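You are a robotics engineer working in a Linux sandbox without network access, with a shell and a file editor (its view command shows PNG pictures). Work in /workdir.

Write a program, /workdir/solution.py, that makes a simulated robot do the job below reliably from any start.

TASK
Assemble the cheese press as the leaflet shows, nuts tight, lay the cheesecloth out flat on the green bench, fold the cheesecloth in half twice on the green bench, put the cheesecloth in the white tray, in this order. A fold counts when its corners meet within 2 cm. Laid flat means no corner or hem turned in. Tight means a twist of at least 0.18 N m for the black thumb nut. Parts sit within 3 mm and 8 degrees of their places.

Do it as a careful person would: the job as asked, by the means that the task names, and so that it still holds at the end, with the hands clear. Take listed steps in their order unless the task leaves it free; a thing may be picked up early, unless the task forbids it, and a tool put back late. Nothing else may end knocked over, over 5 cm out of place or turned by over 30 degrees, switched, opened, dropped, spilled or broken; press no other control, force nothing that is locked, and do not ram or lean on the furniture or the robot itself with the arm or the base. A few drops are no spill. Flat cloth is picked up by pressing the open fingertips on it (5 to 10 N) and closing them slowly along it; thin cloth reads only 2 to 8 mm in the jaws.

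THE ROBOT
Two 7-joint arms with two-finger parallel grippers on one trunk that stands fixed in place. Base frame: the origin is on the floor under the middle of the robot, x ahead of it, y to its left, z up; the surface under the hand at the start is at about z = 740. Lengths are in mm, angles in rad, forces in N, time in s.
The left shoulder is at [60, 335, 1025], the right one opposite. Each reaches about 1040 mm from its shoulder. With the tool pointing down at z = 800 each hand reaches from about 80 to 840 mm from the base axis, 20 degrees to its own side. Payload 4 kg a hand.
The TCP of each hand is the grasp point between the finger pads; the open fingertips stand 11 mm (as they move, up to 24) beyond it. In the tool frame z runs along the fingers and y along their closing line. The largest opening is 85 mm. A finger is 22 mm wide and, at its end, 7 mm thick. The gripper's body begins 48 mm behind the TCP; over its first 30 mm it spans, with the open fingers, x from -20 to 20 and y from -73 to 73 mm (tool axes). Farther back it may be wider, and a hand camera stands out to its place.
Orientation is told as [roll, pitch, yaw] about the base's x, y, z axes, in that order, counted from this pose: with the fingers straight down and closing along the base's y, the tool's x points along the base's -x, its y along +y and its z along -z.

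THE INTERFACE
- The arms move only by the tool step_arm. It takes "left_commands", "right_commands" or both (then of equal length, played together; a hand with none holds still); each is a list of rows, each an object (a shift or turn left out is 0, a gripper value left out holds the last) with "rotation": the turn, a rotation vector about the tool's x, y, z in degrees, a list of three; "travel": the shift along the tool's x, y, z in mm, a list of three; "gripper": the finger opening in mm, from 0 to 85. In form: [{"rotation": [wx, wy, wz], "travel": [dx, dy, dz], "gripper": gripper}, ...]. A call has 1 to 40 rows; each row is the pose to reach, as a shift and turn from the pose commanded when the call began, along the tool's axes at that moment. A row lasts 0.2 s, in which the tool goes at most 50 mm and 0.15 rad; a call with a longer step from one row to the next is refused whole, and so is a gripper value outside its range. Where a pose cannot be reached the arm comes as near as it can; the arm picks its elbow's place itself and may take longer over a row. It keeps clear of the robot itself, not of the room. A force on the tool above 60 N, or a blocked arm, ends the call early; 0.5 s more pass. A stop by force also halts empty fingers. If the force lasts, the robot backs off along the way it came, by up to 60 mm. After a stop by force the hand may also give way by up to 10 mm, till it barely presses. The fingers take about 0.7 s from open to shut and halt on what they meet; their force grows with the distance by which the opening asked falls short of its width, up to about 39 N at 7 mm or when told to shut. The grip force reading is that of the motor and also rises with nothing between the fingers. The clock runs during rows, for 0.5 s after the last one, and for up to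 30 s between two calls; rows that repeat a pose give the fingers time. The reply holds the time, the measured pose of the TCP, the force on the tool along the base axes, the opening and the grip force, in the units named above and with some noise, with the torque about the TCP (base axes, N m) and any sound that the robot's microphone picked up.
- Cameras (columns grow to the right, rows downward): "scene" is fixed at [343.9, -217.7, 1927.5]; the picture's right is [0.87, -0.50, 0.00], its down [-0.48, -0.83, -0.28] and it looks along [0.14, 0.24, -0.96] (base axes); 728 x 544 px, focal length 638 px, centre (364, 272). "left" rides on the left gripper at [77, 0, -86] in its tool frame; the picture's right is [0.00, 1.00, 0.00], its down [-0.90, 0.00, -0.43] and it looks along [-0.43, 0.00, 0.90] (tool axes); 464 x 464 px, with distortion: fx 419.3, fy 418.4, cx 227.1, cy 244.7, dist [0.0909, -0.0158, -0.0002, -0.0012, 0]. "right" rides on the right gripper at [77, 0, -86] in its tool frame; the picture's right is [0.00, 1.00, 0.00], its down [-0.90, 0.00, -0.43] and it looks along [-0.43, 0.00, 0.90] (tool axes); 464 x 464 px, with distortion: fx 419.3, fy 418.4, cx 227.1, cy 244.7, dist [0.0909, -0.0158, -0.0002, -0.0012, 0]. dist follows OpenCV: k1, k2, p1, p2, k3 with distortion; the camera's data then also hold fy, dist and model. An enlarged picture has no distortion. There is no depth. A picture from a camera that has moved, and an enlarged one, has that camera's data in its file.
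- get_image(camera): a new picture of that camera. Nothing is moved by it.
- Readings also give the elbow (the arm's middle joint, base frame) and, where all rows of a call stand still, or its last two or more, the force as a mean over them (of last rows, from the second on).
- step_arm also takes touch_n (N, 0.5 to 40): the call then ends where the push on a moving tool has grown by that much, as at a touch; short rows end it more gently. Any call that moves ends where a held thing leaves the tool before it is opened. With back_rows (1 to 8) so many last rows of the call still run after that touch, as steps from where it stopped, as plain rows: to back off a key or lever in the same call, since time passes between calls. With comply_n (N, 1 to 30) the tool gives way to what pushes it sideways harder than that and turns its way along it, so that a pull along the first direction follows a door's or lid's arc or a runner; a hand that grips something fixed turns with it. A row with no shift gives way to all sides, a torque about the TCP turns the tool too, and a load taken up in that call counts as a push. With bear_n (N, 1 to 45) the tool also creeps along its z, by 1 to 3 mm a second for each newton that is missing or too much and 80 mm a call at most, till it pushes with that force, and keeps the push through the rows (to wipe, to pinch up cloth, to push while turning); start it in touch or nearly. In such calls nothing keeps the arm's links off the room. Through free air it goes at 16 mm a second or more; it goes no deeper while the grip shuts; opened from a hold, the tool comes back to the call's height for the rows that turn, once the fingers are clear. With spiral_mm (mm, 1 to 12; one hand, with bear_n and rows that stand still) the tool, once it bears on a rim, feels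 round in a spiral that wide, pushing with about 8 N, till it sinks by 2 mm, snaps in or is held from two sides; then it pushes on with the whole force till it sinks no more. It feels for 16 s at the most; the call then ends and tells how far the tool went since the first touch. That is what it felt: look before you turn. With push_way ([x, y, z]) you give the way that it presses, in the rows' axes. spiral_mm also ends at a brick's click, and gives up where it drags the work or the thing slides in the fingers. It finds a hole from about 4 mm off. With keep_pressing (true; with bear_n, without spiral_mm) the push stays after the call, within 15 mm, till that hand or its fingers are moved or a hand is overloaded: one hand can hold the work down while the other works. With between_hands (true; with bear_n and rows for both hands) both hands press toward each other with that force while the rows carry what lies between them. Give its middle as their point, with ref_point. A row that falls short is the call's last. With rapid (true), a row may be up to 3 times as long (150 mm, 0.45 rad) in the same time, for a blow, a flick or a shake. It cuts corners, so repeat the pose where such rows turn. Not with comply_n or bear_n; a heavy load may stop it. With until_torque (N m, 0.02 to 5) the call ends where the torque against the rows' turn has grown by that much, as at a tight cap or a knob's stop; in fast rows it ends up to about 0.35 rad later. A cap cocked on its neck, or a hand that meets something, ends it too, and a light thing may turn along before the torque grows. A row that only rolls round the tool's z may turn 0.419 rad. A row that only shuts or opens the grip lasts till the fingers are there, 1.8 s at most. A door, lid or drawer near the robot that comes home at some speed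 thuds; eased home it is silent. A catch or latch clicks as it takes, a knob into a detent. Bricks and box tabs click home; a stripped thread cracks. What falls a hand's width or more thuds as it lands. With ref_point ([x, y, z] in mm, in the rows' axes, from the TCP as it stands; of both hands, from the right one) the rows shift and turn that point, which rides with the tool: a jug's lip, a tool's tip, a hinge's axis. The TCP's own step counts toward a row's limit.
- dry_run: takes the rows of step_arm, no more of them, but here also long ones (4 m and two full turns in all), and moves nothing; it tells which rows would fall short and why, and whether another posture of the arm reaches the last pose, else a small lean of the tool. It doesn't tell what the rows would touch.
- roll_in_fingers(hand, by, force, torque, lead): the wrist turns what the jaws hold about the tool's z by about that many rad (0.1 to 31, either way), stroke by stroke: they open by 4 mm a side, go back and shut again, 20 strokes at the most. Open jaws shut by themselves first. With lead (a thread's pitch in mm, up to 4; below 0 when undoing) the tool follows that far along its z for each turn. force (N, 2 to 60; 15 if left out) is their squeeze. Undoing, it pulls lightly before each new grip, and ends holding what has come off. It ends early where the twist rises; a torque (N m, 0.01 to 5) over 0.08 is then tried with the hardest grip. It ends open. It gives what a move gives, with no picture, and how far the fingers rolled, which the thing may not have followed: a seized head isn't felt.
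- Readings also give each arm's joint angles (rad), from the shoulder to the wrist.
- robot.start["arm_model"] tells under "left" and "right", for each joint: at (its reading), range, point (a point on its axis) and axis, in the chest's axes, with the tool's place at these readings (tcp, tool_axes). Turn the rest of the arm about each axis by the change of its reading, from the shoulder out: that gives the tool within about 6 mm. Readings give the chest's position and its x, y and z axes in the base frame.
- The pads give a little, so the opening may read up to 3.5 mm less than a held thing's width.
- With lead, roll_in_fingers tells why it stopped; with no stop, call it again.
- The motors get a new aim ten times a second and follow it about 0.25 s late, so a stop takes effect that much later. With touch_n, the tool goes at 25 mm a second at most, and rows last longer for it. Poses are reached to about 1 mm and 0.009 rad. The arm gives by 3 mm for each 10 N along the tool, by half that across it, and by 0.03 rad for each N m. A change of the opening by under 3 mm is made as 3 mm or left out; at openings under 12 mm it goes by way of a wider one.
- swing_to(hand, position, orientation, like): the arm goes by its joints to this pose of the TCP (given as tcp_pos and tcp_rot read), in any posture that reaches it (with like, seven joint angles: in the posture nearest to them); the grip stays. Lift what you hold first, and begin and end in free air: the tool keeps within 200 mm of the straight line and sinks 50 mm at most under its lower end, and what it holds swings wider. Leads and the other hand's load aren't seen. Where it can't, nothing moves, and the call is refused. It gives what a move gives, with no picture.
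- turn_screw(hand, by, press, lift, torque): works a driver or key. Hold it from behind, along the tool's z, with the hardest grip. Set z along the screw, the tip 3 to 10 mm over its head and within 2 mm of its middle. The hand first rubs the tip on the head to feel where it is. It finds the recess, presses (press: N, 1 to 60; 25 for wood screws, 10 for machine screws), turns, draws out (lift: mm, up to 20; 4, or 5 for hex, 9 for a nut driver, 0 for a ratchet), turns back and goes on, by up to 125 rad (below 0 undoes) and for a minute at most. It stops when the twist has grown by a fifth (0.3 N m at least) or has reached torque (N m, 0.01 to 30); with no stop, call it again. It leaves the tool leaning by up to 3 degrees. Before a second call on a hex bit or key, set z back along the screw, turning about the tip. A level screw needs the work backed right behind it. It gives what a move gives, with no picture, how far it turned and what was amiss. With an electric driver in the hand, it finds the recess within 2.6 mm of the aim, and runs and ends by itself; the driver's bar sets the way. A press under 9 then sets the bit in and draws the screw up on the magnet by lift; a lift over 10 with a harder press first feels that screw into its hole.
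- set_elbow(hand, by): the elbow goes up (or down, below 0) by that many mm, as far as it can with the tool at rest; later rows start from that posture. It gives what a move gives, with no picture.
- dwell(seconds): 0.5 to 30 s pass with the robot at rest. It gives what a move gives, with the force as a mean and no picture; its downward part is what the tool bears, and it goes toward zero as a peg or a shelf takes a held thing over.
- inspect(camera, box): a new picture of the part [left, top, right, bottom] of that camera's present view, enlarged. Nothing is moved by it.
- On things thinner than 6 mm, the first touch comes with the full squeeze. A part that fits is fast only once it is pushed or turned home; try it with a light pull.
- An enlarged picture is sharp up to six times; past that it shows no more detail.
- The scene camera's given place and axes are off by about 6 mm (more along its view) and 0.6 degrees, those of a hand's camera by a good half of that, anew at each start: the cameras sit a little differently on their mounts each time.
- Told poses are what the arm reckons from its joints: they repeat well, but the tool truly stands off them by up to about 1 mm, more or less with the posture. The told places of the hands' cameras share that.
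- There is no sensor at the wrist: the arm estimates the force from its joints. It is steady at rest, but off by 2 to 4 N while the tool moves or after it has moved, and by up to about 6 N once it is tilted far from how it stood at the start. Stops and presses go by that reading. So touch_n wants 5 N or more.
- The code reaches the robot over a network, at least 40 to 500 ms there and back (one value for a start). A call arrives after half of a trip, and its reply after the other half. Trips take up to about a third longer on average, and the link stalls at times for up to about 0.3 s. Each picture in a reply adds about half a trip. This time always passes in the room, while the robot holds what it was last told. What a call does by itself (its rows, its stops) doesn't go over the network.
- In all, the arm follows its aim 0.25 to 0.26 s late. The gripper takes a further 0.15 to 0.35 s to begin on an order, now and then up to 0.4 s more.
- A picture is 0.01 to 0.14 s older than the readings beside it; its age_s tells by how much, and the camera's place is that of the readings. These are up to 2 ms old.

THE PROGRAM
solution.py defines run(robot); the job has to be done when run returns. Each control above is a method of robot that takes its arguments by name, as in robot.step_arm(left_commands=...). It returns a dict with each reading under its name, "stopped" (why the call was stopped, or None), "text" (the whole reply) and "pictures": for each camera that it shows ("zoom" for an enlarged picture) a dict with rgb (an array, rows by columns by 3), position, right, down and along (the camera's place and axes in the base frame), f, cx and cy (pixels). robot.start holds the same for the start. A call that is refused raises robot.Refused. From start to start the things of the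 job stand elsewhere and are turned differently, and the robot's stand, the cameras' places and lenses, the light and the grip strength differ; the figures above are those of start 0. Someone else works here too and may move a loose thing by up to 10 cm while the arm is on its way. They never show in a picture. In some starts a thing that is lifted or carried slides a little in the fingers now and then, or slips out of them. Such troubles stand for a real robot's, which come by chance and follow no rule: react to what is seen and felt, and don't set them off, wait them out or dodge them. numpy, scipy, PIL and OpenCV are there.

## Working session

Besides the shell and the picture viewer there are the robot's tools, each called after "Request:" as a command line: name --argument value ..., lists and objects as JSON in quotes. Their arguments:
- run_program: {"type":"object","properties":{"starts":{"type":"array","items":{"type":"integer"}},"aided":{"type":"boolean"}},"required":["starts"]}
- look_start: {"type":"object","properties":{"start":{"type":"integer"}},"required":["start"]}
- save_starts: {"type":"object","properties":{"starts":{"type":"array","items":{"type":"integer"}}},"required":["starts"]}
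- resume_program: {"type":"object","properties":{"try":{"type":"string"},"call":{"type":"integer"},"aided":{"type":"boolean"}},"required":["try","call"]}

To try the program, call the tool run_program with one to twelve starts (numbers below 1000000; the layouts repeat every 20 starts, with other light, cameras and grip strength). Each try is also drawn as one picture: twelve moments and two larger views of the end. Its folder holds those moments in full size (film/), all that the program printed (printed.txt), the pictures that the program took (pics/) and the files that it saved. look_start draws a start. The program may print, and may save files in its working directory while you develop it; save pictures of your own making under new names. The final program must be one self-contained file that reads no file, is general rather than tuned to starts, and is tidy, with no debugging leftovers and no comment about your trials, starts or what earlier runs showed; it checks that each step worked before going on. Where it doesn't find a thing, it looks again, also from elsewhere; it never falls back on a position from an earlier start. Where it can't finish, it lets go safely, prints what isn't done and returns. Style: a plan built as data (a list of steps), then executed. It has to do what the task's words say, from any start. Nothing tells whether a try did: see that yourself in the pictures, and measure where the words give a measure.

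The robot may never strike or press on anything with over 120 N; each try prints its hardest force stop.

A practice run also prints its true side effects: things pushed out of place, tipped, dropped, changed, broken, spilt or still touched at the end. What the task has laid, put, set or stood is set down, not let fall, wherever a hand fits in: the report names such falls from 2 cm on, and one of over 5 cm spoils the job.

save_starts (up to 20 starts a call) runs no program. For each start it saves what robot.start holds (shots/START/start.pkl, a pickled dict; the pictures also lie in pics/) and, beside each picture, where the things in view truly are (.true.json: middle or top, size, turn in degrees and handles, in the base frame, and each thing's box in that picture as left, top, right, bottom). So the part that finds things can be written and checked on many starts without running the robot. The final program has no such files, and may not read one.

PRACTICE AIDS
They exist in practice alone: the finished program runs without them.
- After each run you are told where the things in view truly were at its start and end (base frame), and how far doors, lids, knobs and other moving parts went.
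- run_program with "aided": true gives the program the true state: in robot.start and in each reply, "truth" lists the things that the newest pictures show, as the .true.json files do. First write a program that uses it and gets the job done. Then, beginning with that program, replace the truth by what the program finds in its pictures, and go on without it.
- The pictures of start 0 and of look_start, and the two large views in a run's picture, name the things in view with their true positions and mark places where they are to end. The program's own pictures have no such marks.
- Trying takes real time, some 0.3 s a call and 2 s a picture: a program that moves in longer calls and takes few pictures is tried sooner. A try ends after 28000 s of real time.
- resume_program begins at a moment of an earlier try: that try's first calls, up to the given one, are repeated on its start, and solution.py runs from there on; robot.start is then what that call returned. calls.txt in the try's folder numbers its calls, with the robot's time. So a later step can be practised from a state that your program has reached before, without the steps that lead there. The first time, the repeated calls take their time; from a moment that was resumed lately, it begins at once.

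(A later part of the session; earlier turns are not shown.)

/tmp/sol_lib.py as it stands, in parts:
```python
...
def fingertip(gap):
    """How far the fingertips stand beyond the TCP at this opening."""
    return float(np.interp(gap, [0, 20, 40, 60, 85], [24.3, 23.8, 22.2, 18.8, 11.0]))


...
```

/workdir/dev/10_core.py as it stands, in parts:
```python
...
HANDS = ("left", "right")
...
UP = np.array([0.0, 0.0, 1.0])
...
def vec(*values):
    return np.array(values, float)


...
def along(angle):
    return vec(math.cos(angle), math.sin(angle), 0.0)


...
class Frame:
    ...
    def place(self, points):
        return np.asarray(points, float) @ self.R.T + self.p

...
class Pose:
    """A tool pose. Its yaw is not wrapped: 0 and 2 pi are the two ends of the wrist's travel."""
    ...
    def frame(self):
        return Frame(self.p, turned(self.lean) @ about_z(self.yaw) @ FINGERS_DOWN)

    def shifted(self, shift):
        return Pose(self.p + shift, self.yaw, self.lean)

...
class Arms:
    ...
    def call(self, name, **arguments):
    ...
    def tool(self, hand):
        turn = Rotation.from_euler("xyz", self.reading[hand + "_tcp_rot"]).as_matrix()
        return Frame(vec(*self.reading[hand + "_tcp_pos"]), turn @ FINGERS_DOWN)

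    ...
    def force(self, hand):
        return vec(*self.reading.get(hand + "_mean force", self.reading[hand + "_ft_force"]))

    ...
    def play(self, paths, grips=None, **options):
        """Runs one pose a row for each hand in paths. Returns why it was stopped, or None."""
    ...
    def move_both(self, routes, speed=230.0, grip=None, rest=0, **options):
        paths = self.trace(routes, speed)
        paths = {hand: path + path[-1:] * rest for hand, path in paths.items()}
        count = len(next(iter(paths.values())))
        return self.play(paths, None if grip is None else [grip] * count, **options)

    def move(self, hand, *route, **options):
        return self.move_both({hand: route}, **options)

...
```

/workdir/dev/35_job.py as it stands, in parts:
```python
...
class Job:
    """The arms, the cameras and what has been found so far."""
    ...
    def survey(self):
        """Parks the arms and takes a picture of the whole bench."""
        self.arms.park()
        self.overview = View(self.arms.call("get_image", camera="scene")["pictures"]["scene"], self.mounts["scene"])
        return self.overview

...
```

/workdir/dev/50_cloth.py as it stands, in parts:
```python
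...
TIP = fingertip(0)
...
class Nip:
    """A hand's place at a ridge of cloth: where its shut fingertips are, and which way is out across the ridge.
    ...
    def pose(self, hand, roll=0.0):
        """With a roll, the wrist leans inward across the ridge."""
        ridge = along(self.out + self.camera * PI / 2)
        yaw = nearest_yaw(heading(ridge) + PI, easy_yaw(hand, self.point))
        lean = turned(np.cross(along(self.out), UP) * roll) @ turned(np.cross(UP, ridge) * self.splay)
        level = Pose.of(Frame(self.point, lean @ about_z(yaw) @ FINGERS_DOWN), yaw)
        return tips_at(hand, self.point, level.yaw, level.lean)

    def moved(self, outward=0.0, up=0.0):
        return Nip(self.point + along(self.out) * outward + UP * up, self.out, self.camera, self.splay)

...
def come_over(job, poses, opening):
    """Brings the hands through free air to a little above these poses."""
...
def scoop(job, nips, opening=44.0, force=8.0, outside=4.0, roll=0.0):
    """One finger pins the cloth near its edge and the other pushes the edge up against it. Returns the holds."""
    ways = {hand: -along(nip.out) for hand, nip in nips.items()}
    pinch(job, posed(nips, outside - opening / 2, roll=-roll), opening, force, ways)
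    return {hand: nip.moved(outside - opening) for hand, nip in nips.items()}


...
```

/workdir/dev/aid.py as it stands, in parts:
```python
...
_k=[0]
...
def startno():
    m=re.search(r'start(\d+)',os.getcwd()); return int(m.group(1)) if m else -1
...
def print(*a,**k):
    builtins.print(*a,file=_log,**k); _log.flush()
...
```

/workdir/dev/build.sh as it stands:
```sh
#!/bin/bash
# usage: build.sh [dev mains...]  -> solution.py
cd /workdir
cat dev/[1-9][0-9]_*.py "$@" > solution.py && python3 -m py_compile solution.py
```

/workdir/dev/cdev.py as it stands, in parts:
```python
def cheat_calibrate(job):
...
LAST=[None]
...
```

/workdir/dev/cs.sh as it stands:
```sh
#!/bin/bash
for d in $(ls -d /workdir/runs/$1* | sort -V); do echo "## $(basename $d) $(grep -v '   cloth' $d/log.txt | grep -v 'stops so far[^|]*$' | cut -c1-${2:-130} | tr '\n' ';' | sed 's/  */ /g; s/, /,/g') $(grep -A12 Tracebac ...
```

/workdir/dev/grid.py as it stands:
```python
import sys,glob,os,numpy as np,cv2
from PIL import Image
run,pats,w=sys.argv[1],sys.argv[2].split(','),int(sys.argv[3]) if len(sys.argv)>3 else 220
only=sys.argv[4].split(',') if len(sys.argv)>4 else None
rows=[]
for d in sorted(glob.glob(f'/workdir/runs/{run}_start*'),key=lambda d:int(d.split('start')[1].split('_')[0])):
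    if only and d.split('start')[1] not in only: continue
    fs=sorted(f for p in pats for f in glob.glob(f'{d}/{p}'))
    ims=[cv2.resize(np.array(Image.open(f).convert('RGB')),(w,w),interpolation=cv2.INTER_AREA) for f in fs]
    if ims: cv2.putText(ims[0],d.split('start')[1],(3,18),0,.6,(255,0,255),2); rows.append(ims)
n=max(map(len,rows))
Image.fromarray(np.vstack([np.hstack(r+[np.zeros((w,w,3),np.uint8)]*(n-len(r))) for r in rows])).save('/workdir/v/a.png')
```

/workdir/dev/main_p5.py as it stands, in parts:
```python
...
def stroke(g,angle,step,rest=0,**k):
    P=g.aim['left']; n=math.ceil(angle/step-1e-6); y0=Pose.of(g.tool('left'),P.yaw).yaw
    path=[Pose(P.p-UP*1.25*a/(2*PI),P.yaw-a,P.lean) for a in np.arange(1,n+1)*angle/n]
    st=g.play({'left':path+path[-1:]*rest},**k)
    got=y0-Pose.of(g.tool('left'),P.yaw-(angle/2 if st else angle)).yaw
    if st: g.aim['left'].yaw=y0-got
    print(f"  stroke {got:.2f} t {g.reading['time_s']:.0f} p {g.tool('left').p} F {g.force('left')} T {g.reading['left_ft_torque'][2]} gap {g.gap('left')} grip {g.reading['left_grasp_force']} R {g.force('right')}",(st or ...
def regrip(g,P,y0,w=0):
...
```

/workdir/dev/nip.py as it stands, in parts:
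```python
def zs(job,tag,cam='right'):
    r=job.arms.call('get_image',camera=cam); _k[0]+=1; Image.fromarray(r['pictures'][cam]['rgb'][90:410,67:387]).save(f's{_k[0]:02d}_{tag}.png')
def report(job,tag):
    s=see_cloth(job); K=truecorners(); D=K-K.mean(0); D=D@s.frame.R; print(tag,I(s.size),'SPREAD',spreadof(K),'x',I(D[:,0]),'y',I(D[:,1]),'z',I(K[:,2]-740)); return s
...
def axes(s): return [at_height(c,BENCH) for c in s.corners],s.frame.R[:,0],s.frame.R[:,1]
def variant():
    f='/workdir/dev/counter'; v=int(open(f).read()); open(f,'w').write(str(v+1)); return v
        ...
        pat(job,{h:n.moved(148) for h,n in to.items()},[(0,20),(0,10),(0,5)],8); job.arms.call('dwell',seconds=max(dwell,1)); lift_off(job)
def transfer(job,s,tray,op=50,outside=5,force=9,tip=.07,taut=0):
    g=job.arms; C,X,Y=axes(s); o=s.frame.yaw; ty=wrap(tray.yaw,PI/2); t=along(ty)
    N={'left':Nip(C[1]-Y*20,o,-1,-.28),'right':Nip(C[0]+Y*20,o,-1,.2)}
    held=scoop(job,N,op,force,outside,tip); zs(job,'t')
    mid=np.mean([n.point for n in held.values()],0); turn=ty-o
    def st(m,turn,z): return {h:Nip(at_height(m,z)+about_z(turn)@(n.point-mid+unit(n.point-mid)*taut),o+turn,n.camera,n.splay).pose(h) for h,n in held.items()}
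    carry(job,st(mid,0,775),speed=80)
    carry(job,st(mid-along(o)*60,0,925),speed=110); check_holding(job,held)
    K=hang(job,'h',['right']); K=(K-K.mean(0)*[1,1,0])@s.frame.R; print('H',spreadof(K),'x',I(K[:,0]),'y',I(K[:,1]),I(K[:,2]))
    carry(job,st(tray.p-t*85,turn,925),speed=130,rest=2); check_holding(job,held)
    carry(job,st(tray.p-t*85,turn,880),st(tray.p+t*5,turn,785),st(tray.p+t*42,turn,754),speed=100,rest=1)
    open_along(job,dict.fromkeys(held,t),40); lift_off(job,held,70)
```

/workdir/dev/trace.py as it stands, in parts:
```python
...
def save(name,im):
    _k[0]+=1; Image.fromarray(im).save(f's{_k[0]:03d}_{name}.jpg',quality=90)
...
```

```bash
cd /workdir && for s in 50 53 54 69 76; do echo "## $s"; grep -n "inspect\|get_image" runs/039_start$s/calls.txt | cut -c1-70 | tr '\n' ';'; echo; done; sed -n 70,92p runs/039_start54/calls.txt | cut -c1-100; cat dev/main_r2.py; ls runs/039_start54
```

```text
## 50
1:1 0.1 s get_image;4:4 16.4 s get_image;5:5 18.0 s get_image;6:6 18.2 s inspect;19:19 48.0 s get_image;23:23 58.2 s get_image;24:24 58.3 s inspect;35:35 85.7 s get_image;36:36 85.8 s inspect;51:51 131.8 s get_image;52:52 132.0 s inspect;63:63 158.0 s get_image;69:69 174.1 s get_image;73:73 186.6 s get_image;74:74 186.7 s inspect;81:81 207.4 s get_image;84:84 211.0 s get_image;92:92 232.9 s get_image;93:93 233.1 s inspect;
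## 53
1:1 0.1 s get_image;4:4 18.1 s get_image;5:5 19.5 s get_image;6:6 19.6 s inspect;19:19 48.4 s get_image;23:23 58.1 s get_image;24:24 58.3 s inspect;35:35 83.7 s get_image;36:36 83.9 s inspect;51:51 125.5 s get_image;52:52 125.7 s inspect;63:63 152.0 s get_image;69:69 168.5 s get_image;78:78 197.2 s get_image;79:79 197.3 s inspect;86:86 213.9 s get_image;89:89 217.8 s get_image;97:97 240.2 s get_image;98:98 240.4 s inspect;
## 54
1:1 0.3 s get_image;4:4 18.3 s get_image;5:5 20.4 s get_image;6:6 21.1 s inspect;19:19 55.9 s get_image;23:23 67.6 s get_image;24:24 68.3 s inspect;35:35 97.4 s get_image;36:36 98.0 s inspect;51:51 146.4 s get_image;52:52 147.0 s inspect;63:63 176.9 s get_image;68:68 184.7 s get_image;77:77 208.2 s get_image;78:78 209.1 s inspect;85:85 229.2 s get_image;88:88 234.4 s get_image;96:96 257.7 s get_image;97:97 258.3 s inspect;
## 69
1:1 0.1 s get_image;4:4 18.6 s get_image;5:5 20.5 s get_image;6:6 20.9 s inspect;19:19 50.8 s get_image;23:23 60.4 s get_image;24:24 60.8 s inspect;35:35 88.0 s get_image;36:36 88.4 s inspect;51:51 130.8 s get_image;52:52 131.1 s inspect;63:63 159.9 s get_image;68:68 166.6 s get_image;72:72 179.7 s get_image;73:73 180.2 s inspect;80:80 197.9 s get_image;83:83 202.4 s get_image;91:91 225.5 s get_image;92:92 225.8 s inspect;
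## 76
1:1 0.1 s get_image;4:4 18.9 s get_image;5:5 20.5 s get_image;6:6 20.8 s inspect;19:19 53.5 s get_image;23:23 64.5 s get_image;24:24 64.9 s inspect;35:35 93.0 s get_image;36:36 93.5 s inspect;51:51 141.1 s get_image;52:52 141.5 s inspect;63:63 170.1 s get_image;69:69 187.3 s get_image;73:73 200.3 s get_image;74:74 200.8 s inspect;81:81 219.1 s get_image;84:84 223.2 s get_image;92:92 245.5 s get_image;93:93 245.9 s inspect;
70 189.1 s step_arm
71 190.7 s step_arm
72 192.7 s dwell
73 194.0 s step_arm
74 196.4 s step_arm
75 202.2 s swing_to
76 207.8 s swing_to
77 208.2 s get_image
78 209.1 s inspect
79 216.4 s swing_to
80 220.6 s swing_to
81 222.6 s step_arm
82 224.4 s step_arm
83 226.1 s step_arm
84 228.7 s step_arm
85 229.2 s get_image
86 231.5 s step_arm
87 234.0 s step_arm
88 234.4 s get_image
89 237.9 s step_arm
90 241.7 s step_arm
91 243.8 s step_arm
92 245.5 s step_arm
def true_sheet(job):
    """Camera corrected with the true bottom corner."""
    s=see_cloth(job); return s
def run(robot):
    job=Job(robot); g=job.arms; v=variant()
    tr,op,tip=[('E1',50,.07),('E3',50,.07),('E2',50,.07),('E1',70,.05)][v]
    print('V',tr,op,tip)
    job.survey(); g.robot.start['truth']=LAST[0]['truth']; tray=cheat_calibrate(job)
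    try:
        s=report(job,'F2')
        C,X,Y=axes(s); ty=wrap(tray.yaw,PI/2)+PI/2; t=along(ty)
        if v==0:
            c=at_height(s.frame.p,BENCH); g.swing('right',tips_at('right',c+UP*150,PI))
            for p in (c,c-Y*120):
                g.move('right',tips_at('right',p+UP*40,PI),tips_at('right',p+UP*6,PI),grip=0)
                for F in (4,10):
                    g.play({'right':[g.aim['right']]*10},bear_n=F); print(' z',F,g.tool('right').p[2].round(2),g.force('right'))
                g.move('right',tips_at('right',p+UP*40,PI))
            g.park()
        if tr=='E1':
            o=s.frame.yaw-PI/2; N={'left':Nip(C[3]+X*20,o,1,-.28),'right':Nip(C[0]-X*20,o,1,.2)}
        elif tr=='E3':
            o=s.frame.yaw+PI/2; N={'left':Nip(C[2]+X*18,o,-1,-.2),'right':Nip(C[1]-X*20,o,-1,.28)}
        else:
            o=s.frame.yaw; N={'left':Nip(C[1]-Y*20,o,-1,-.28),'right':Nip(C[0]+Y*20,o,-1,.2)}
        held=scoop(job,N,op,9,5,tip=tip); zs(job,'t')
        mid=(held['left'].point+held['right'].point)/2
        def st(m,turn,z): return {h:Nip(at_height(m,z)+about_z(turn)@(n.point-mid),o+turn,n.camera,n.splay).pose(h) for h,n in held.items()}
        turn=wrap(ty-o,PI) if tr!='E2' else ty-o
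        g.move_both(by_hand(st(mid,0,775)),speed=80); zs(job,'t')
        g.move_both(by_hand(st(mid-along(o)*60,0,925)),speed=110); check_holding(job)
        K=hang(job,'h',['right']); print('H',I(K[:,0]),I(K[:,1]),I(K[:,2]))
        if tr=='E1': t=-t
        g.move_both(by_hand(st(tray.p-t*95,turn,925)),speed=130,rest=2); check_holding(job)
        g.move_both(by_hand(st(tray.p-t*95,turn,885-op/2),st(tray.p+t*0,turn,785),st(tray.p+t*(90-op),turn,754)),speed=100,rest=1)
        open_along(job,dict.fromkeys(HANDS,t),40)
        raise_hands(job,850)
        report(job,'TRAY')
    except Trouble as t:
        print('TROUBLE',t); g.move_both({h:[g.aim[h]]*3 for h in HANDS},grip=40); job.survey()
calls.txt
film
film.png
log.txt
pics
printed.txt
s01_z.png
s02_s.png
s03_z.png
s04_z.png
s05_z.png
s06_c.png
s07_c.png
s08_z.png
s09_t.png
s10_hright.png
s11_z.png
solution.py
```

```bash
cd /workdir && grep -l " z 4" runs/*/log.txt | head; grep -h " z 4\| z 10" runs/*/log.txt; ls runs | tr '\n' ' ' | cut -c1-200; ls -d runs/03[3-6]*; for r in 033 034 035 036; do dev/cs.sh $r 150; done; tail -30 runs/039_start53/printed.txt
```

```text
runs/034_start155/log.txt
 z 4 765.8 [ 0.  -0.2  3. ]
 z 10 765.6 [-2.  -1.8  9.6]
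 z 4 763.4 [-0.7  0.2  3.5]
 z 10 763.4 [-2.2 -1.2  9.5]
002_start2 003_start2 004_start20 004_start25 005_start20 005_start21 005_start22 005_start23 005_start24 005_start25 005_start26 005_start27 005_start28 005_start29 005_start32 005_start35 006_start2
runs/033_start155
runs/034_start155
runs/035_start155
runs/036_start155
## 033_start155 V E1 50 0.07;   File "solution.py", line 1473, in cheat_calibrate
    t=thing(job.arms.robot.start,name)[0]; seen=find_from_afar(v,kind,vec(*t['centre']),60)[0]
      ~~~~~~~~~~~~~~~~~~~~~~~~~~~~~~~~^^^
IndexError: list index out of range
## 034_start155 V E1 50 0.07;F2 [162,157] SPREAD 12 x [-4,5,3,-4] y [-4,-6,6,2] z [11,1,1,14]; z 4 765.8 [ 0. -0.2 3. ]; z 10 765.6 [-2. -1.8 9.6]; z 4 763.4 [-0.7 0.2 3.5]; z 10 763.4 [-2.2 -1.2 9.5]; g 2.7 9.2; g 2.7 3.1;H [-79,-54,-58,-65] [6,-10,-10,10] [-105,-144,-142,-118]; #28 step_arm: left hand out of reach,approached as far as the arm can: row 14 (row 14: the arm would meet the other arm; short by 6.0 mm and 0.0 ra; q [0.84,0.74,-0.3,1.18,0.48,1.13,-1.18] [0.28,0.82,0.02,0.96,-0.08,1.56,-0.31]; g 2.7 3.1;TRAY [163,164] SPREAD 42 x [-17,11,8,-3] y [-20,11,14,-6] z [15,5,5,16]; 
## 035_start155 V E3 50 0.07;F2 [162,157] SPREAD 12 x [-4,5,3,-4] y [-4,-6,6,2] z [11,1,1,14]; g 12.4 4.4; g 12.0 4.4;H [-82,44,-70,-80] [-10,17,-4,1] [28,-89,-5,11]; #17 step_arm: left hand out of reach,approached as far as the arm can: row 19 (row 19: the arm would meet the other arm; short by 21.0 mm and 0.017; q [1.18,0.99,0.2,0.68,0.02,1.11,-1.04] [0.0,0.83,0.24,0.97,-0.14,1.64,0.12]; g 12.0 4.4; #21 step_arm: left hand out of reach,approached as far as the arm can: row 1 (row 1: the arm would meet the other arm; short by 28.0 mm and 0.0 rad; q [1.08,0.95,0.17,0.94,0.02,1.14,-0.92] [0.23,0.91,0.18,0.96,-0.19,1.56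,-0.14];TRAY [163,153] SPREAD 146 x [-27,66,-14,-25] y [27,-85,28,29] z [7,4,5,6]; 
## 036_start155 V E2 50 0.07;F2 [162,157] SPREAD 12 x [-4,5,3,-4] y [-4,-6,6,2] z [11,1,1,14]; g 4.4 3.1; g 4.4 3.1;H [-51,-38,-33,-52] [57,38,48,56] [-114,-122,-126,-118]; g 4.0 2.7;TRAY [156,148] SPREAD 23 x [-7,15,-1,-8] y [0,0,-2,2] z [15,5,5,15]; 
```

```bash
cd /workdir && python3 dev/grid.py 039 's08_z.png,s09_t.png,s10_hright.png,s11_z.png' 300 53,54,76
```

```text
(no output)
```

View /workdir/v/a.png

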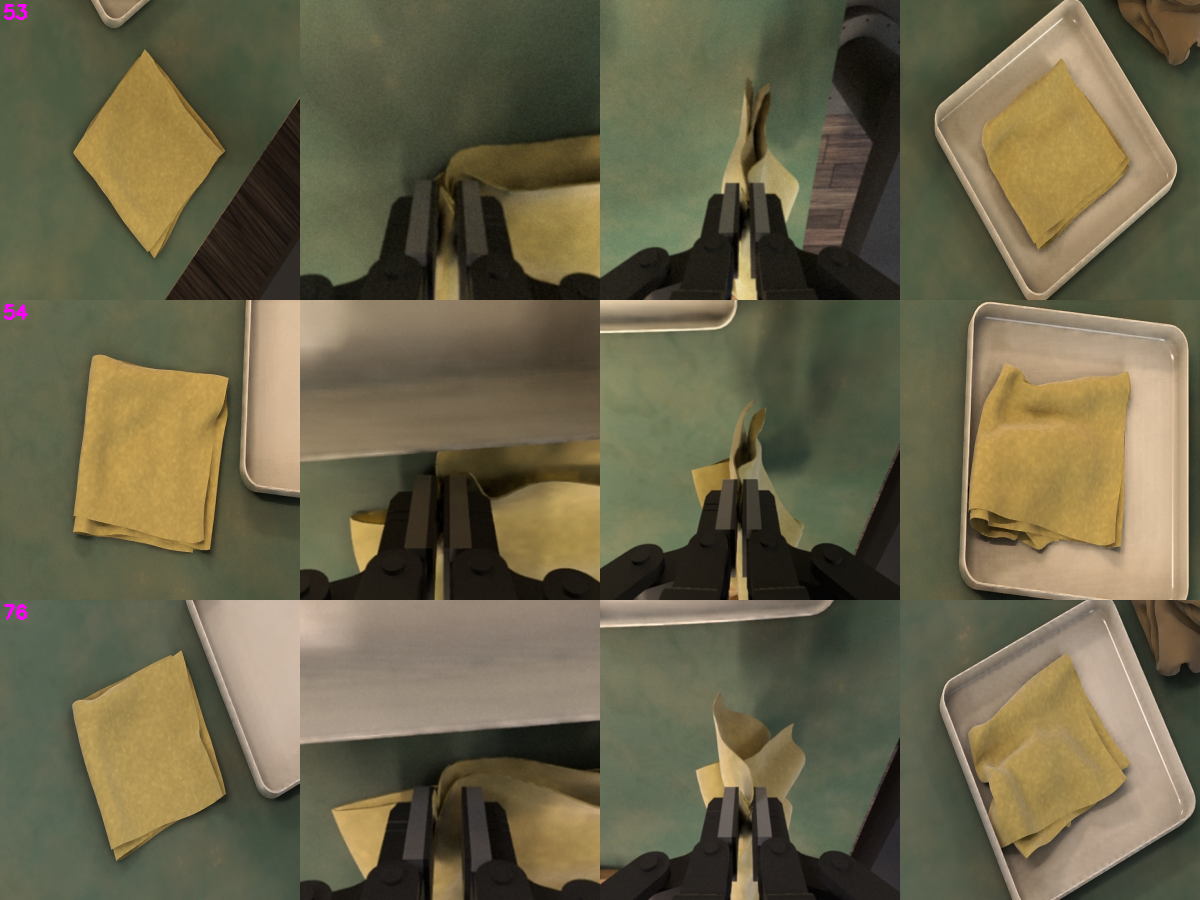

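```bash
cd /workdir && python3 - <<'E'
s=open('dev/nip.py').read()
s=s.replace("def transfer(job,s,tray,op=50,outside=5,force=9,tip=.07,taut=0):","def transfer(job,s,tray,op=50,outside=5,force=9,tip=.07,taut=0,ins=(20,20),spl=(.28,.2)):")
s=s.replace("N={'left':Nip(C[1]-Y*20,o,-1,-.28),'right':Nip(C[0]+Y*20,o,-1,.2)}\n    held=scoop(job,N,op,force,outside,tip); zs(job,'t')","N={'left':Nip(C[1]-Y*ins[0],o,-1,-spl[0]),'right':Nip(C[0]+Y*ins[1],o,-1,spl[1])}\n    held=scoop(job,N,op,force,outside,tip); zs(job,'t'); zs(job,'t','left')")
open('dev/nip.py','w').write(s)
E
cat > dev/main_r3.py <<'E'
def run(robot):
    job=Job(robot); g=job.arms; n=startno()
    job.survey(); g.robot.start['truth']=LAST[0]['truth']; tray=cheat_calibrate(job)
    try:
        s=report(job,'F2')
        transfer(job,s,tray,50,5,9,.06,0,(38,18) if n==50 else (18,38),(.31,.25)); report(job,'TRAY')
    except Trouble as t:
        print('TROUBLE',t); g.move_both({h:[g.aim[h]]*3 for h in HANDS},grip=40); job.survey()
E
dev/build.sh dev/aid.py dev/cdev.py dev/nip.py dev/main_r3.py && python3 dev/mock.py 54
```

```text
54 calls 27 TRAY [246, 208] SPREAD 342 x [128, 141, -151, -118] y [-91, 94, 107, -111] z [1, 1, 1, 1]
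```

Request:
resume_program --try "039_start54" --call 77 --aided true

```text
start 54: the program ran to its end; ended at 263 s after 25 calls; force stops 0; side effects: none; picture: runs/041_start54/film.png
truly, at the start (base frame, mm): cheese press base middle [592.0, 342.0, 810.0], turned -40.0 degrees; cheese hoop middle [401.0, 391.0, 775.0], turned 178.0 degrees; wooden follower middle [389.0, 296.0, 784.0], turned -90.0 degrees; press bar middle [279.0, 356.0, 766.0], turned -90.0 degrees; black thumb nut middle [256.0, 187.0, 757.0], turned -123.0 degrees; black thumb nut middle [349.0, 216.0, 757.0], turned -90.0 degrees; cheesecloth middle [412.0, 28.0, 749.0], its own corners [[541.0, -58.0, 741.0], [555.0, 101.0, 741.0], [262.0, 113.0, 741.0], [296.0, -108.0, 741.0]], 57% lying open; green bench top [613.0, -120.0, 740.0], turned -90.0 degrees; cloth tray top [527.0, -323.0, 744.0], turned -87.0 degrees; press parts board middle [349.0, 321.0, 748.0], turned -90.0 degrees; white tray middle [527.0, -323.0, 755.0], turned -87.0 degrees
truly, at the end (base frame, mm): cheese press base middle [592.0, 342.0, 810.0], turned -40.0 degrees; cheese hoop middle [401.0, 391.0, 775.0], turned 178.0 degrees; wooden follower middle [389.0, 296.0, 784.0], turned -90.0 degrees; press bar middle [279.0, 356.0, 766.0], turned -90.0 degrees; black thumb nut middle [256.0, 187.0, 757.0], turned -123.0 degrees; black thumb nut middle [349.0, 216.0, 757.0], turned -90.0 degrees; cheesecloth middle [511.0, -306.0, 751.0], its own corners [[409.0, -298.0, 773.0], [473.0, -405.0, 758.0], [465.0, -410.0, 757.0], [411.0, -334.0, 756.0]], 31% lying open; green bench top [613.0, -120.0, 740.0], turned -90.0 degrees; cloth tray top [527.0, -323.0, 744.0], turned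 -87.0 degrees; brown shorts middle [611.0, -582.0, 772.0], its own corners (two of the hem, then the upper outer ends) [[568.0, -543.0, 741.0], [588.0, -650.0, 741.0], [616.0, -661.0, 763.0], [525.0, -550.0, 741.0]], the middle of its top edge [624.0, -662.0, 791.0], 21% lying open; press parts board middle [349.0, 321.0, 748.0], turned -90.0 degrees; white tray middle [527.0, -323.0, 755.0], turned -87.0 degrees
```

Request:
resume_program --try "039_start76" --call 73 --aided true

```text
start 76: the program ran to its end; ended at 251 s after 25 calls; force stops 0; side effects: none; picture: runs/042_start76/film.png
truly, at the start (base frame, mm): cheese press base middle [620.0, 285.0, 810.0], turned -95.0 degrees; cheese hoop middle [362.0, 386.0, 775.0], turned -10.0 degrees; wooden follower middle [378.0, 273.0, 784.0], turned -89.0 degrees; press bar middle [267.0, 331.0, 766.0], turned -89.0 degrees; black thumb nut middle [274.0, 191.0, 757.0], turned -89.0 degrees; black thumb nut middle [386.0, 178.0, 757.0], turned 67.0 degrees; cheesecloth middle [482.0, 20.0, 748.0], its own corners [[615.0, -100.0, 741.0], [625.0, 99.0, 741.0], [332.0, 100.0, 741.0], [369.0, -115.0, 741.0]], 59% lying open; green bench top [613.0, -120.0, 740.0], turned -90.0 degrees; cloth tray top [455.0, -320.0, 744.0], turned -83.0 degrees; press parts board middle [338.0, 298.0, 748.0], turned -89.0 degrees; white tray middle [455.0, -320.0, 755.0], turned -83.0 degrees
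truly, at the end (base frame, mm): cheese press base middle [620.0, 285.0, 810.0], turned -95.0 degrees; cheese hoop middle [362.0, 387.0, 775.0], turned -10.0 degrees; wooden follower middle [378.0, 274.0, 784.0], turned -89.0 degrees; press bar middle [267.0, 332.0, 766.0], turned -89.0 degrees; black thumb nut middle [275.0, 192.0, 757.0], turned -89.0 degrees; black thumb nut middle [386.0, 179.0, 757.0], turned 67.0 degrees; cheesecloth middle [455.0, -338.0, 749.0], its own corners [[392.0, -421.0, 745.0], [393.0, -409.0, 758.0], [399.0, -430.0, 759.0], [411.0, -424.0, 751.0]], 25% lying open; green bench top [613.0, -120.0, 740.0], turned -90.0 degrees; cloth tray top [454.0, -336.0, 744.0], turned -85.0 degrees; brown shorts middle [611.0, -582.0, 772.0], its own corners (two of the hem, then the upper outer ends) [[568.0, -543.0, 741.0], [588.0, -650.0, 741.0], [616.0, -661.0, 763.0], [525.0, -550.0, 741.0]], the middle of its top edge [624.0, -662.0, 791.0], 21% lying open; white tray middle [454.0, -336.0, 755.0], turned -85.0 degrees; press parts board middle [338.0, 298.0, 748.0], turned -89.0 degrees
```

```bash
cd /workdir; dev/cs.sh 041 200; dev/cs.sh 042 200; cat > dev/grid.py <<'E'
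import sys,glob,os,numpy as np,cv2
from PIL import Image
runs,pats,w=sys.argv[1].split(','),sys.argv[2].split(','),int(sys.argv[3]) if len(sys.argv)>3 else 220
only=sys.argv[4].split(',') if len(sys.argv)>4 else None
rows=[]
for run in runs:
  for d in sorted(glob.glob(f'/workdir/runs/{run}_start*'),key=lambda d:int(d.split('start')[1].split('_')[0])):
    if only and d.split('start')[1] not in only: continue
    fs=sorted(f for p in pats for f in glob.glob(f'{d}/{p}'))
    ims=[cv2.resize(np.array(Image.open(f).convert('RGB')),(w,w),interpolation=cv2.INTER_AREA) for f in fs]
    if ims: cv2.putText(ims[0],d.split('start')[1],(3,18),0,.6,(255,0,255),2); rows.append(ims)
n=max(map(len,rows)); per=max(1,int(os.environ.get('PER',n)))
rows=[r[i:i+per] for r in rows for i in range(0,len(r),per)]; n=min(n,per)
Image.fromarray(np.vstack([np.hstack(r+[np.zeros((w,w,3),np.uint8)]*(n-len(r))) for r in rows])).save('/workdir/v/a.png')
E
python3 dev/grid.py 041,042 's0[2-9]*.png' 280
```

```text
## 041_start54 F2 [159,162] SPREAD 17 x [-1,6,-1,-4] y [4,-2,-9,8] z [1,16,15,1]; g 7.7 1.9; g 6.1 1.9;H 96 x [6,-10,-8,12] y [52,-41,-43,31] [-179,-102,-123,-172]; g 6.1 1.9;TRAY [168,162] SPREAD 125 x [-29,32,24,-28] y [64,-44,-49,28] z [33,18,17,16]; 
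## 042_start76 F2 [158,157] SPREAD 23 x [-1,-6,-8,15] y [0,2,-4,2] z [1,21,15,2]; g 7.3 8.1; g 6.5 5.2;H 32 x [14,-12,-17,14] y [-3,11,-7,-1] [-122,-111,-113,-98]; g 6.5 5.2;TRAY [150,155] SPREAD 23 x [-7,-3,-2,11] y [1,13,-9,-5] z [5,18,19,11]; 
```

View /workdir/v/a.png

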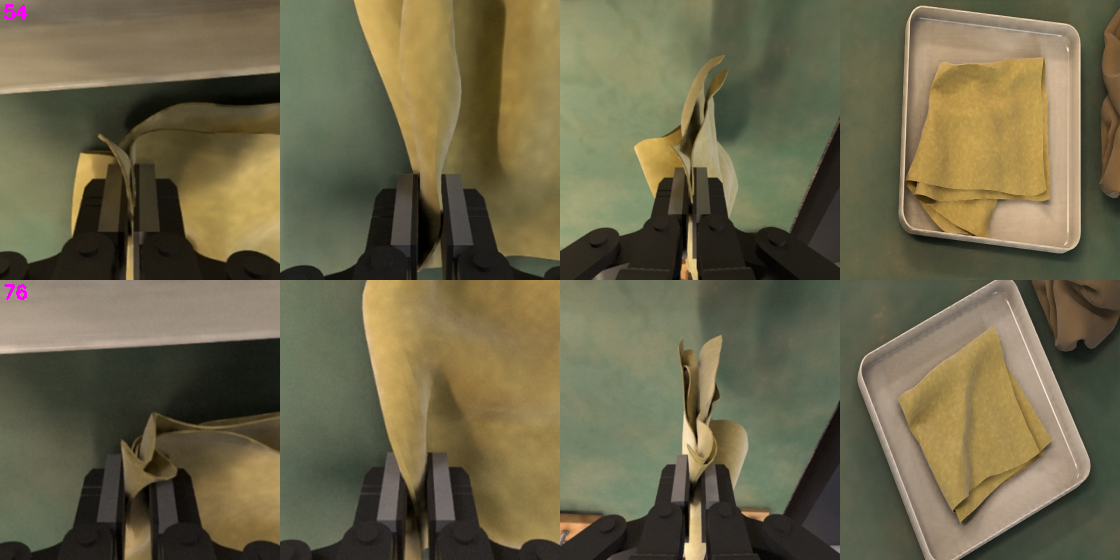

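```bash
cd /workdir && cat > dev/main_r4.py <<'E'
def zoomed(job,tag,cam='right'):
    r=job.arms.call('inspect',camera=cam,box=[100,150,356,350]); _k[0]+=1; Image.fromarray(r['pictures']['zoom']['rgb']).save(f's{_k[0]:02d}_{tag}.png')
def spose(h,n,op,outside,g,rho):
    c=n.moved(outside-op+g/2,11*abs(math.sin(n.splay))+(g/2+7)*math.sin(rho)); P=c.pose(h,-rho)
    return P.shifted(P.frame.R[:,2]*(TIP-fingertip(g)))
def study(job,h,n,op,outside,force,rho,film=True):
    g=job.arms; P=lambda gap: spose(h,n,op,outside,gap,rho(gap))
    come_over(job,{h:P(op)},op)
    g.move(h,*[P(op).shifted(UP*z) for z in(40,8,4,1)],grip=op)
    g.play({h:[g.aim[h]]*4},bear_n=force,keep_pressing=True); zoomed(job,'a')
    last=op
    for gap in [*np.arange(op-9,13,-9),0]:
        a=g.aim[h]; d=lambda q: Pose(a.p+P(q).p-P(last).p,P(q).yaw,P(q).lean)
        gs=[(last+gap)/2,gap,gap] if gap else [0,0,0,0]
        g.play({h:[d(q) for q in gs]},gs,bear_n=force,keep_pressing=True); last=gap
        T=g.tool(h); tip=T.place(vec(0,0,fingertip(g.gap(h)))); o=along(n.out)
        print(' gap',g.gap(h),'z',round(tip[2]-740,1),'roll',round(float(-T.R[:,2]@o),3),'F',g.force(h),'T',g.reading[h+'_ft_torque']); zoomed(job,'a')
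def run(robot):
    job=Job(robot); g=job.arms; v=variant()
    job.survey(); g.robot.start['truth']=LAST[0]['truth']; tray=cheat_calibrate(job)
    s=report(job,'F2'); C,X,Y=axes(s); o=s.frame.yaw
    spl,rho=[(.25,lambda g:.06),(.25,lambda g:1.8/(max(g,14)+7)),(0,lambda g:1.8/(max(g,14)+7))][v]
    print('V',v)
    study(job,'right',Nip(C[0]+Y*38,o,-1,spl),50,5,9,rho)
    g.move('right',g.aim['right'].shifted(UP*25),speed=60); zoomed(job,'a')
E
echo 0 > dev/counter; dev/build.sh dev/aid.py dev/cdev.py dev/nip.py dev/main_r4.py && python3 dev/mock.py 54; echo 0 > dev/counter
```

```text
54 calls 24   #24 inspect:
```

Request:
resume_program --try "039_start54" --call 77 --aided true

```text
start 54: the program ran to its end; ended at 241 s after 22 calls; force stops 0; side effects: cheesecloth is still touched; picture: runs/043_start54/film.png
truly, at the start (base frame, mm): cheese press base middle [592.0, 342.0, 810.0], turned -40.0 degrees; cheese hoop middle [401.0, 391.0, 775.0], turned 178.0 degrees; wooden follower middle [389.0, 296.0, 784.0], turned -90.0 degrees; press bar middle [279.0, 356.0, 766.0], turned -90.0 degrees; black thumb nut middle [256.0, 187.0, 757.0], turned -123.0 degrees; black thumb nut middle [349.0, 216.0, 757.0], turned -90.0 degrees; cheesecloth middle [412.0, 28.0, 749.0], its own corners [[541.0, -58.0, 741.0], [555.0, 101.0, 741.0], [262.0, 113.0, 741.0], [296.0, -108.0, 741.0]], 57% lying open; green bench top [613.0, -120.0, 740.0], turned -90.0 degrees; cloth tray top [527.0, -323.0, 744.0], turned -87.0 degrees; press parts board middle [349.0, 321.0, 748.0], turned -90.0 degrees; white tray middle [527.0, -323.0, 755.0], turned -87.0 degrees
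truly, at the end (base frame, mm): cheese press base middle [592.0, 342.0, 810.0], turned -40.0 degrees; cheese hoop middle [401.0, 391.0, 775.0], turned 178.0 degrees; wooden follower middle [389.0, 296.0, 784.0], turned -90.0 degrees; press bar middle [279.0, 356.0, 766.0], turned -90.0 degrees; black thumb nut middle [256.0, 187.0, 757.0], turned -123.0 degrees; black thumb nut middle [349.0, 216.0, 757.0], turned -90.0 degrees; cheesecloth middle [408.0, -103.0, 750.0], its own corners [[327.0, -161.0, 741.0], [349.0, -169.0, 755.0], [329.0, -175.0, 756.0], [325.0, -156.0, 741.0]], 24% lying open; green bench top [613.0, -120.0, 740.0], turned -90.0 degrees; cloth tray top [527.0, -323.0, 744.0], turned -87.0 degrees; white tray middle [527.0, -323.0, 755.0], turned -87.0 degrees; press parts board middle [349.0, 321.0, 748.0], turned -90.0 degrees
```

Request:
resume_program --try "039_start54" --call 77 --aided true

```text
start 54: the program ran to its end; ended at 241 s after 22 calls; force stops 0; side effects: cheesecloth is still touched; picture: runs/044_start54/film.png
truly, at the start (base frame, mm): cheese press base middle [592.0, 342.0, 810.0], turned -40.0 degrees; cheese hoop middle [401.0, 391.0, 775.0], turned 178.0 degrees; wooden follower middle [389.0, 296.0, 784.0], turned -90.0 degrees; press bar middle [279.0, 356.0, 766.0], turned -90.0 degrees; black thumb nut middle [256.0, 187.0, 757.0], turned -123.0 degrees; black thumb nut middle [349.0, 216.0, 757.0], turned -90.0 degrees; cheesecloth middle [412.0, 28.0, 749.0], its own corners [[541.0, -58.0, 741.0], [555.0, 101.0, 741.0], [262.0, 113.0, 741.0], [296.0, -108.0, 741.0]], 57% lying open; green bench top [613.0, -120.0, 740.0], turned -90.0 degrees; cloth tray top [527.0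, -323.0, 744.0], turned -87.0 degrees; press parts board middle [349.0, 321.0, 748.0], turned -90.0 degrees; white tray middle [527.0, -323.0, 755.0], turned -87.0 degrees
truly, at the end (base frame, mm): cheese press base middle [592.0, 342.0, 810.0], turned -40.0 degrees; cheese hoop middle [401.0, 391.0, 775.0], turned 178.0 degrees; wooden follower middle [389.0, 296.0, 784.0], turned -90.0 degrees; press bar middle [279.0, 356.0, 766.0], turned -90.0 degrees; black thumb nut middle [256.0, 187.0, 757.0], turned -123.0 degrees; black thumb nut middle [349.0, 216.0, 757.0], turned -90.0 degrees; cheesecloth middle [414.0, -104.0, 751.0], its own corners [[333.0, -163.0, 741.0], [354.0, -166.0, 755.0], [336.0, -179.0, 755.0], [331.0, -158.0, 741.0]], 24% lying open; green bench top [613.0, -120.0, 740.0], turned -90.0 degrees; cloth tray top [527.0, -323.0, 744.0], turned -87.0 degrees; white tray middle [527.0, -323.0, 755.0], turned -87.0 degrees; press parts board middle [349.0, 321.0, 748.0], turned -90.0 degrees
```

Request:
resume_program --try "039_start54" --call 77 --aided true

```text
start 54: the program ran to its end; ended at 242 s after 22 calls; force stops 0; side effects: cheesecloth is still touched; picture: runs/045_start54/film.png
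truly, at the start (base frame, mm): cheese press base middle [592.0, 342.0, 810.0], turned -40.0 degrees; cheese hoop middle [401.0, 391.0, 775.0], turned 178.0 degrees; wooden follower middle [389.0, 296.0, 784.0], turned -90.0 degrees; press bar middle [279.0, 356.0, 766.0], turned -90.0 degrees; black thumb nut middle [256.0, 187.0, 757.0], turned -123.0 degrees; black thumb nut middle [349.0, 216.0, 757.0], turned -90.0 degrees; cheesecloth middle [412.0, 28.0, 749.0], its own corners [[541.0, -58.0, 741.0], [555.0, 101.0, 741.0], [262.0, 113.0, 741.0], [296.0, -108.0, 741.0]], 57% lying open; green bench top [613.0, -120.0, 740.0], turned -90.0 degrees; cloth tray top [527.0, -323.0, 744.0], turned -87.0 degrees; press parts board middle [349.0, 321.0, 748.0], turned -90.0 degrees; white tray middle [527.0, -323.0, 755.0], turned -87.0 degrees
truly, at the end (base frame, mm): cheese press base middle [592.0, 342.0, 810.0], turned -40.0 degrees; cheese hoop middle [401.0, 391.0, 775.0], turned 178.0 degrees; wooden follower middle [389.0, 296.0, 784.0], turned -90.0 degrees; press bar middle [279.0, 356.0, 766.0], turned -90.0 degrees; black thumb nut middle [256.0, 187.0, 757.0], turned -123.0 degrees; black thumb nut middle [349.0, 216.0, 757.0], turned -90.0 degrees; cheesecloth middle [411.0, -104.0, 752.0], its own corners [[339.0, -171.0, 741.0], [350.0, -175.0, 756.0], [345.0, -187.0, 754.0], [336.0, -166.0, 741.0]], 24% lying open; green bench top [613.0, -120.0, 740.0], turned -90.0 degrees; cloth tray top [527.0, -323.0, 744.0], turned -87.0 degrees; white tray middle [527.0, -323.0, 755.0], turned -87.0 degrees; press parts board middle [349.0, 321.0, 748.0], turned -90.0 degrees
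```

```bash
cd /workdir; for r in 043 044 045; do dev/cs.sh $r 200; done; python3 dev/grid.py 043,044,045 's*_a.png' 250
```

```text
## 043_start54 F2 [159,163] SPREAD 17 x [-1,6,-1,-4] y [4,-2,-9,8] z [1,16,15,1];V 0; gap 41.6 z 4.4 roll 0.05 F [ 3. -2. 7.5] T [0.18,-0.39,-0.12]; gap 32.0 z 4.4 roll 0.06 F [ 3.7 -1.7 8.3] T [0.3,-0.21,0.05]; gap 22.7 z 4.3 roll 0.064 F [ 3.2 -1.9 9.1] T [0.32,-0.21,-0.03]; gap 13.6 z 4.3 roll 0.065 F [ 2.1 -1.7 8.3] T [0.26,-0.28,-0.09]; gap 4.8 z 4.3 roll 0.055 F [0.8 0.4 9.4] T [0.05,-0.04,-0.14]; 
## 044_start54 F2 [159,163] SPREAD 17 x [-1,6,-1,-4] y [4,-2,-9,8] z [1,16,15,1];V 1; gap 39.2 z 4.1 roll 0.038 F [-1. -0.1 9.9] T [0.07,0.05,-0.11]; gap 29.6 z 4.3 roll 0.049 F [-1.6 -0.9 9.4] T [0.23,-0.08,-0.06]; gap 22.1 z 4.4 roll 0.051 F [ 0.3 -0.2 9.3] T [0.06,0.03,0.02]; gap 13.6 z 4.3 roll 0.082 F [ 1.4 -1.3 9.7] T [0.11,-0.22,-0.02]; gap 9.9 z 4.6 roll 0.081 F [ 0.8 -0.2 10.3] T [0.12,0.16,0.03]; 
## 045_start54 F2 [159,163] SPREAD 17 x [-1,6,-1,-4] y [4,-2,-9,8] z [1,16,15,1];V 2; gap 41.3 z 2.0 roll 0.037 F [-1.2 -1.5 7.8] T [0.32,0.05,-0.12]; gap 32.0 z 2.2 roll 0.042 F [-1.8 -2.1 9.9] T [0.37,0.23,-0.08]; gap 22.7 z 2.4 roll 0.057 F [-1.9 0.2 10.5] T [-0.08,-0.23,-0.08]; gap 13.1 z 2.3 roll 0.084 F [-0.9 0.5 6.8] T [0.2,-0.17,0.05]; gap 3.5 z 2.1 roll 0.082 F [1.5 0.2 8.7] T [0.15,0.04,-0.08]; 
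```

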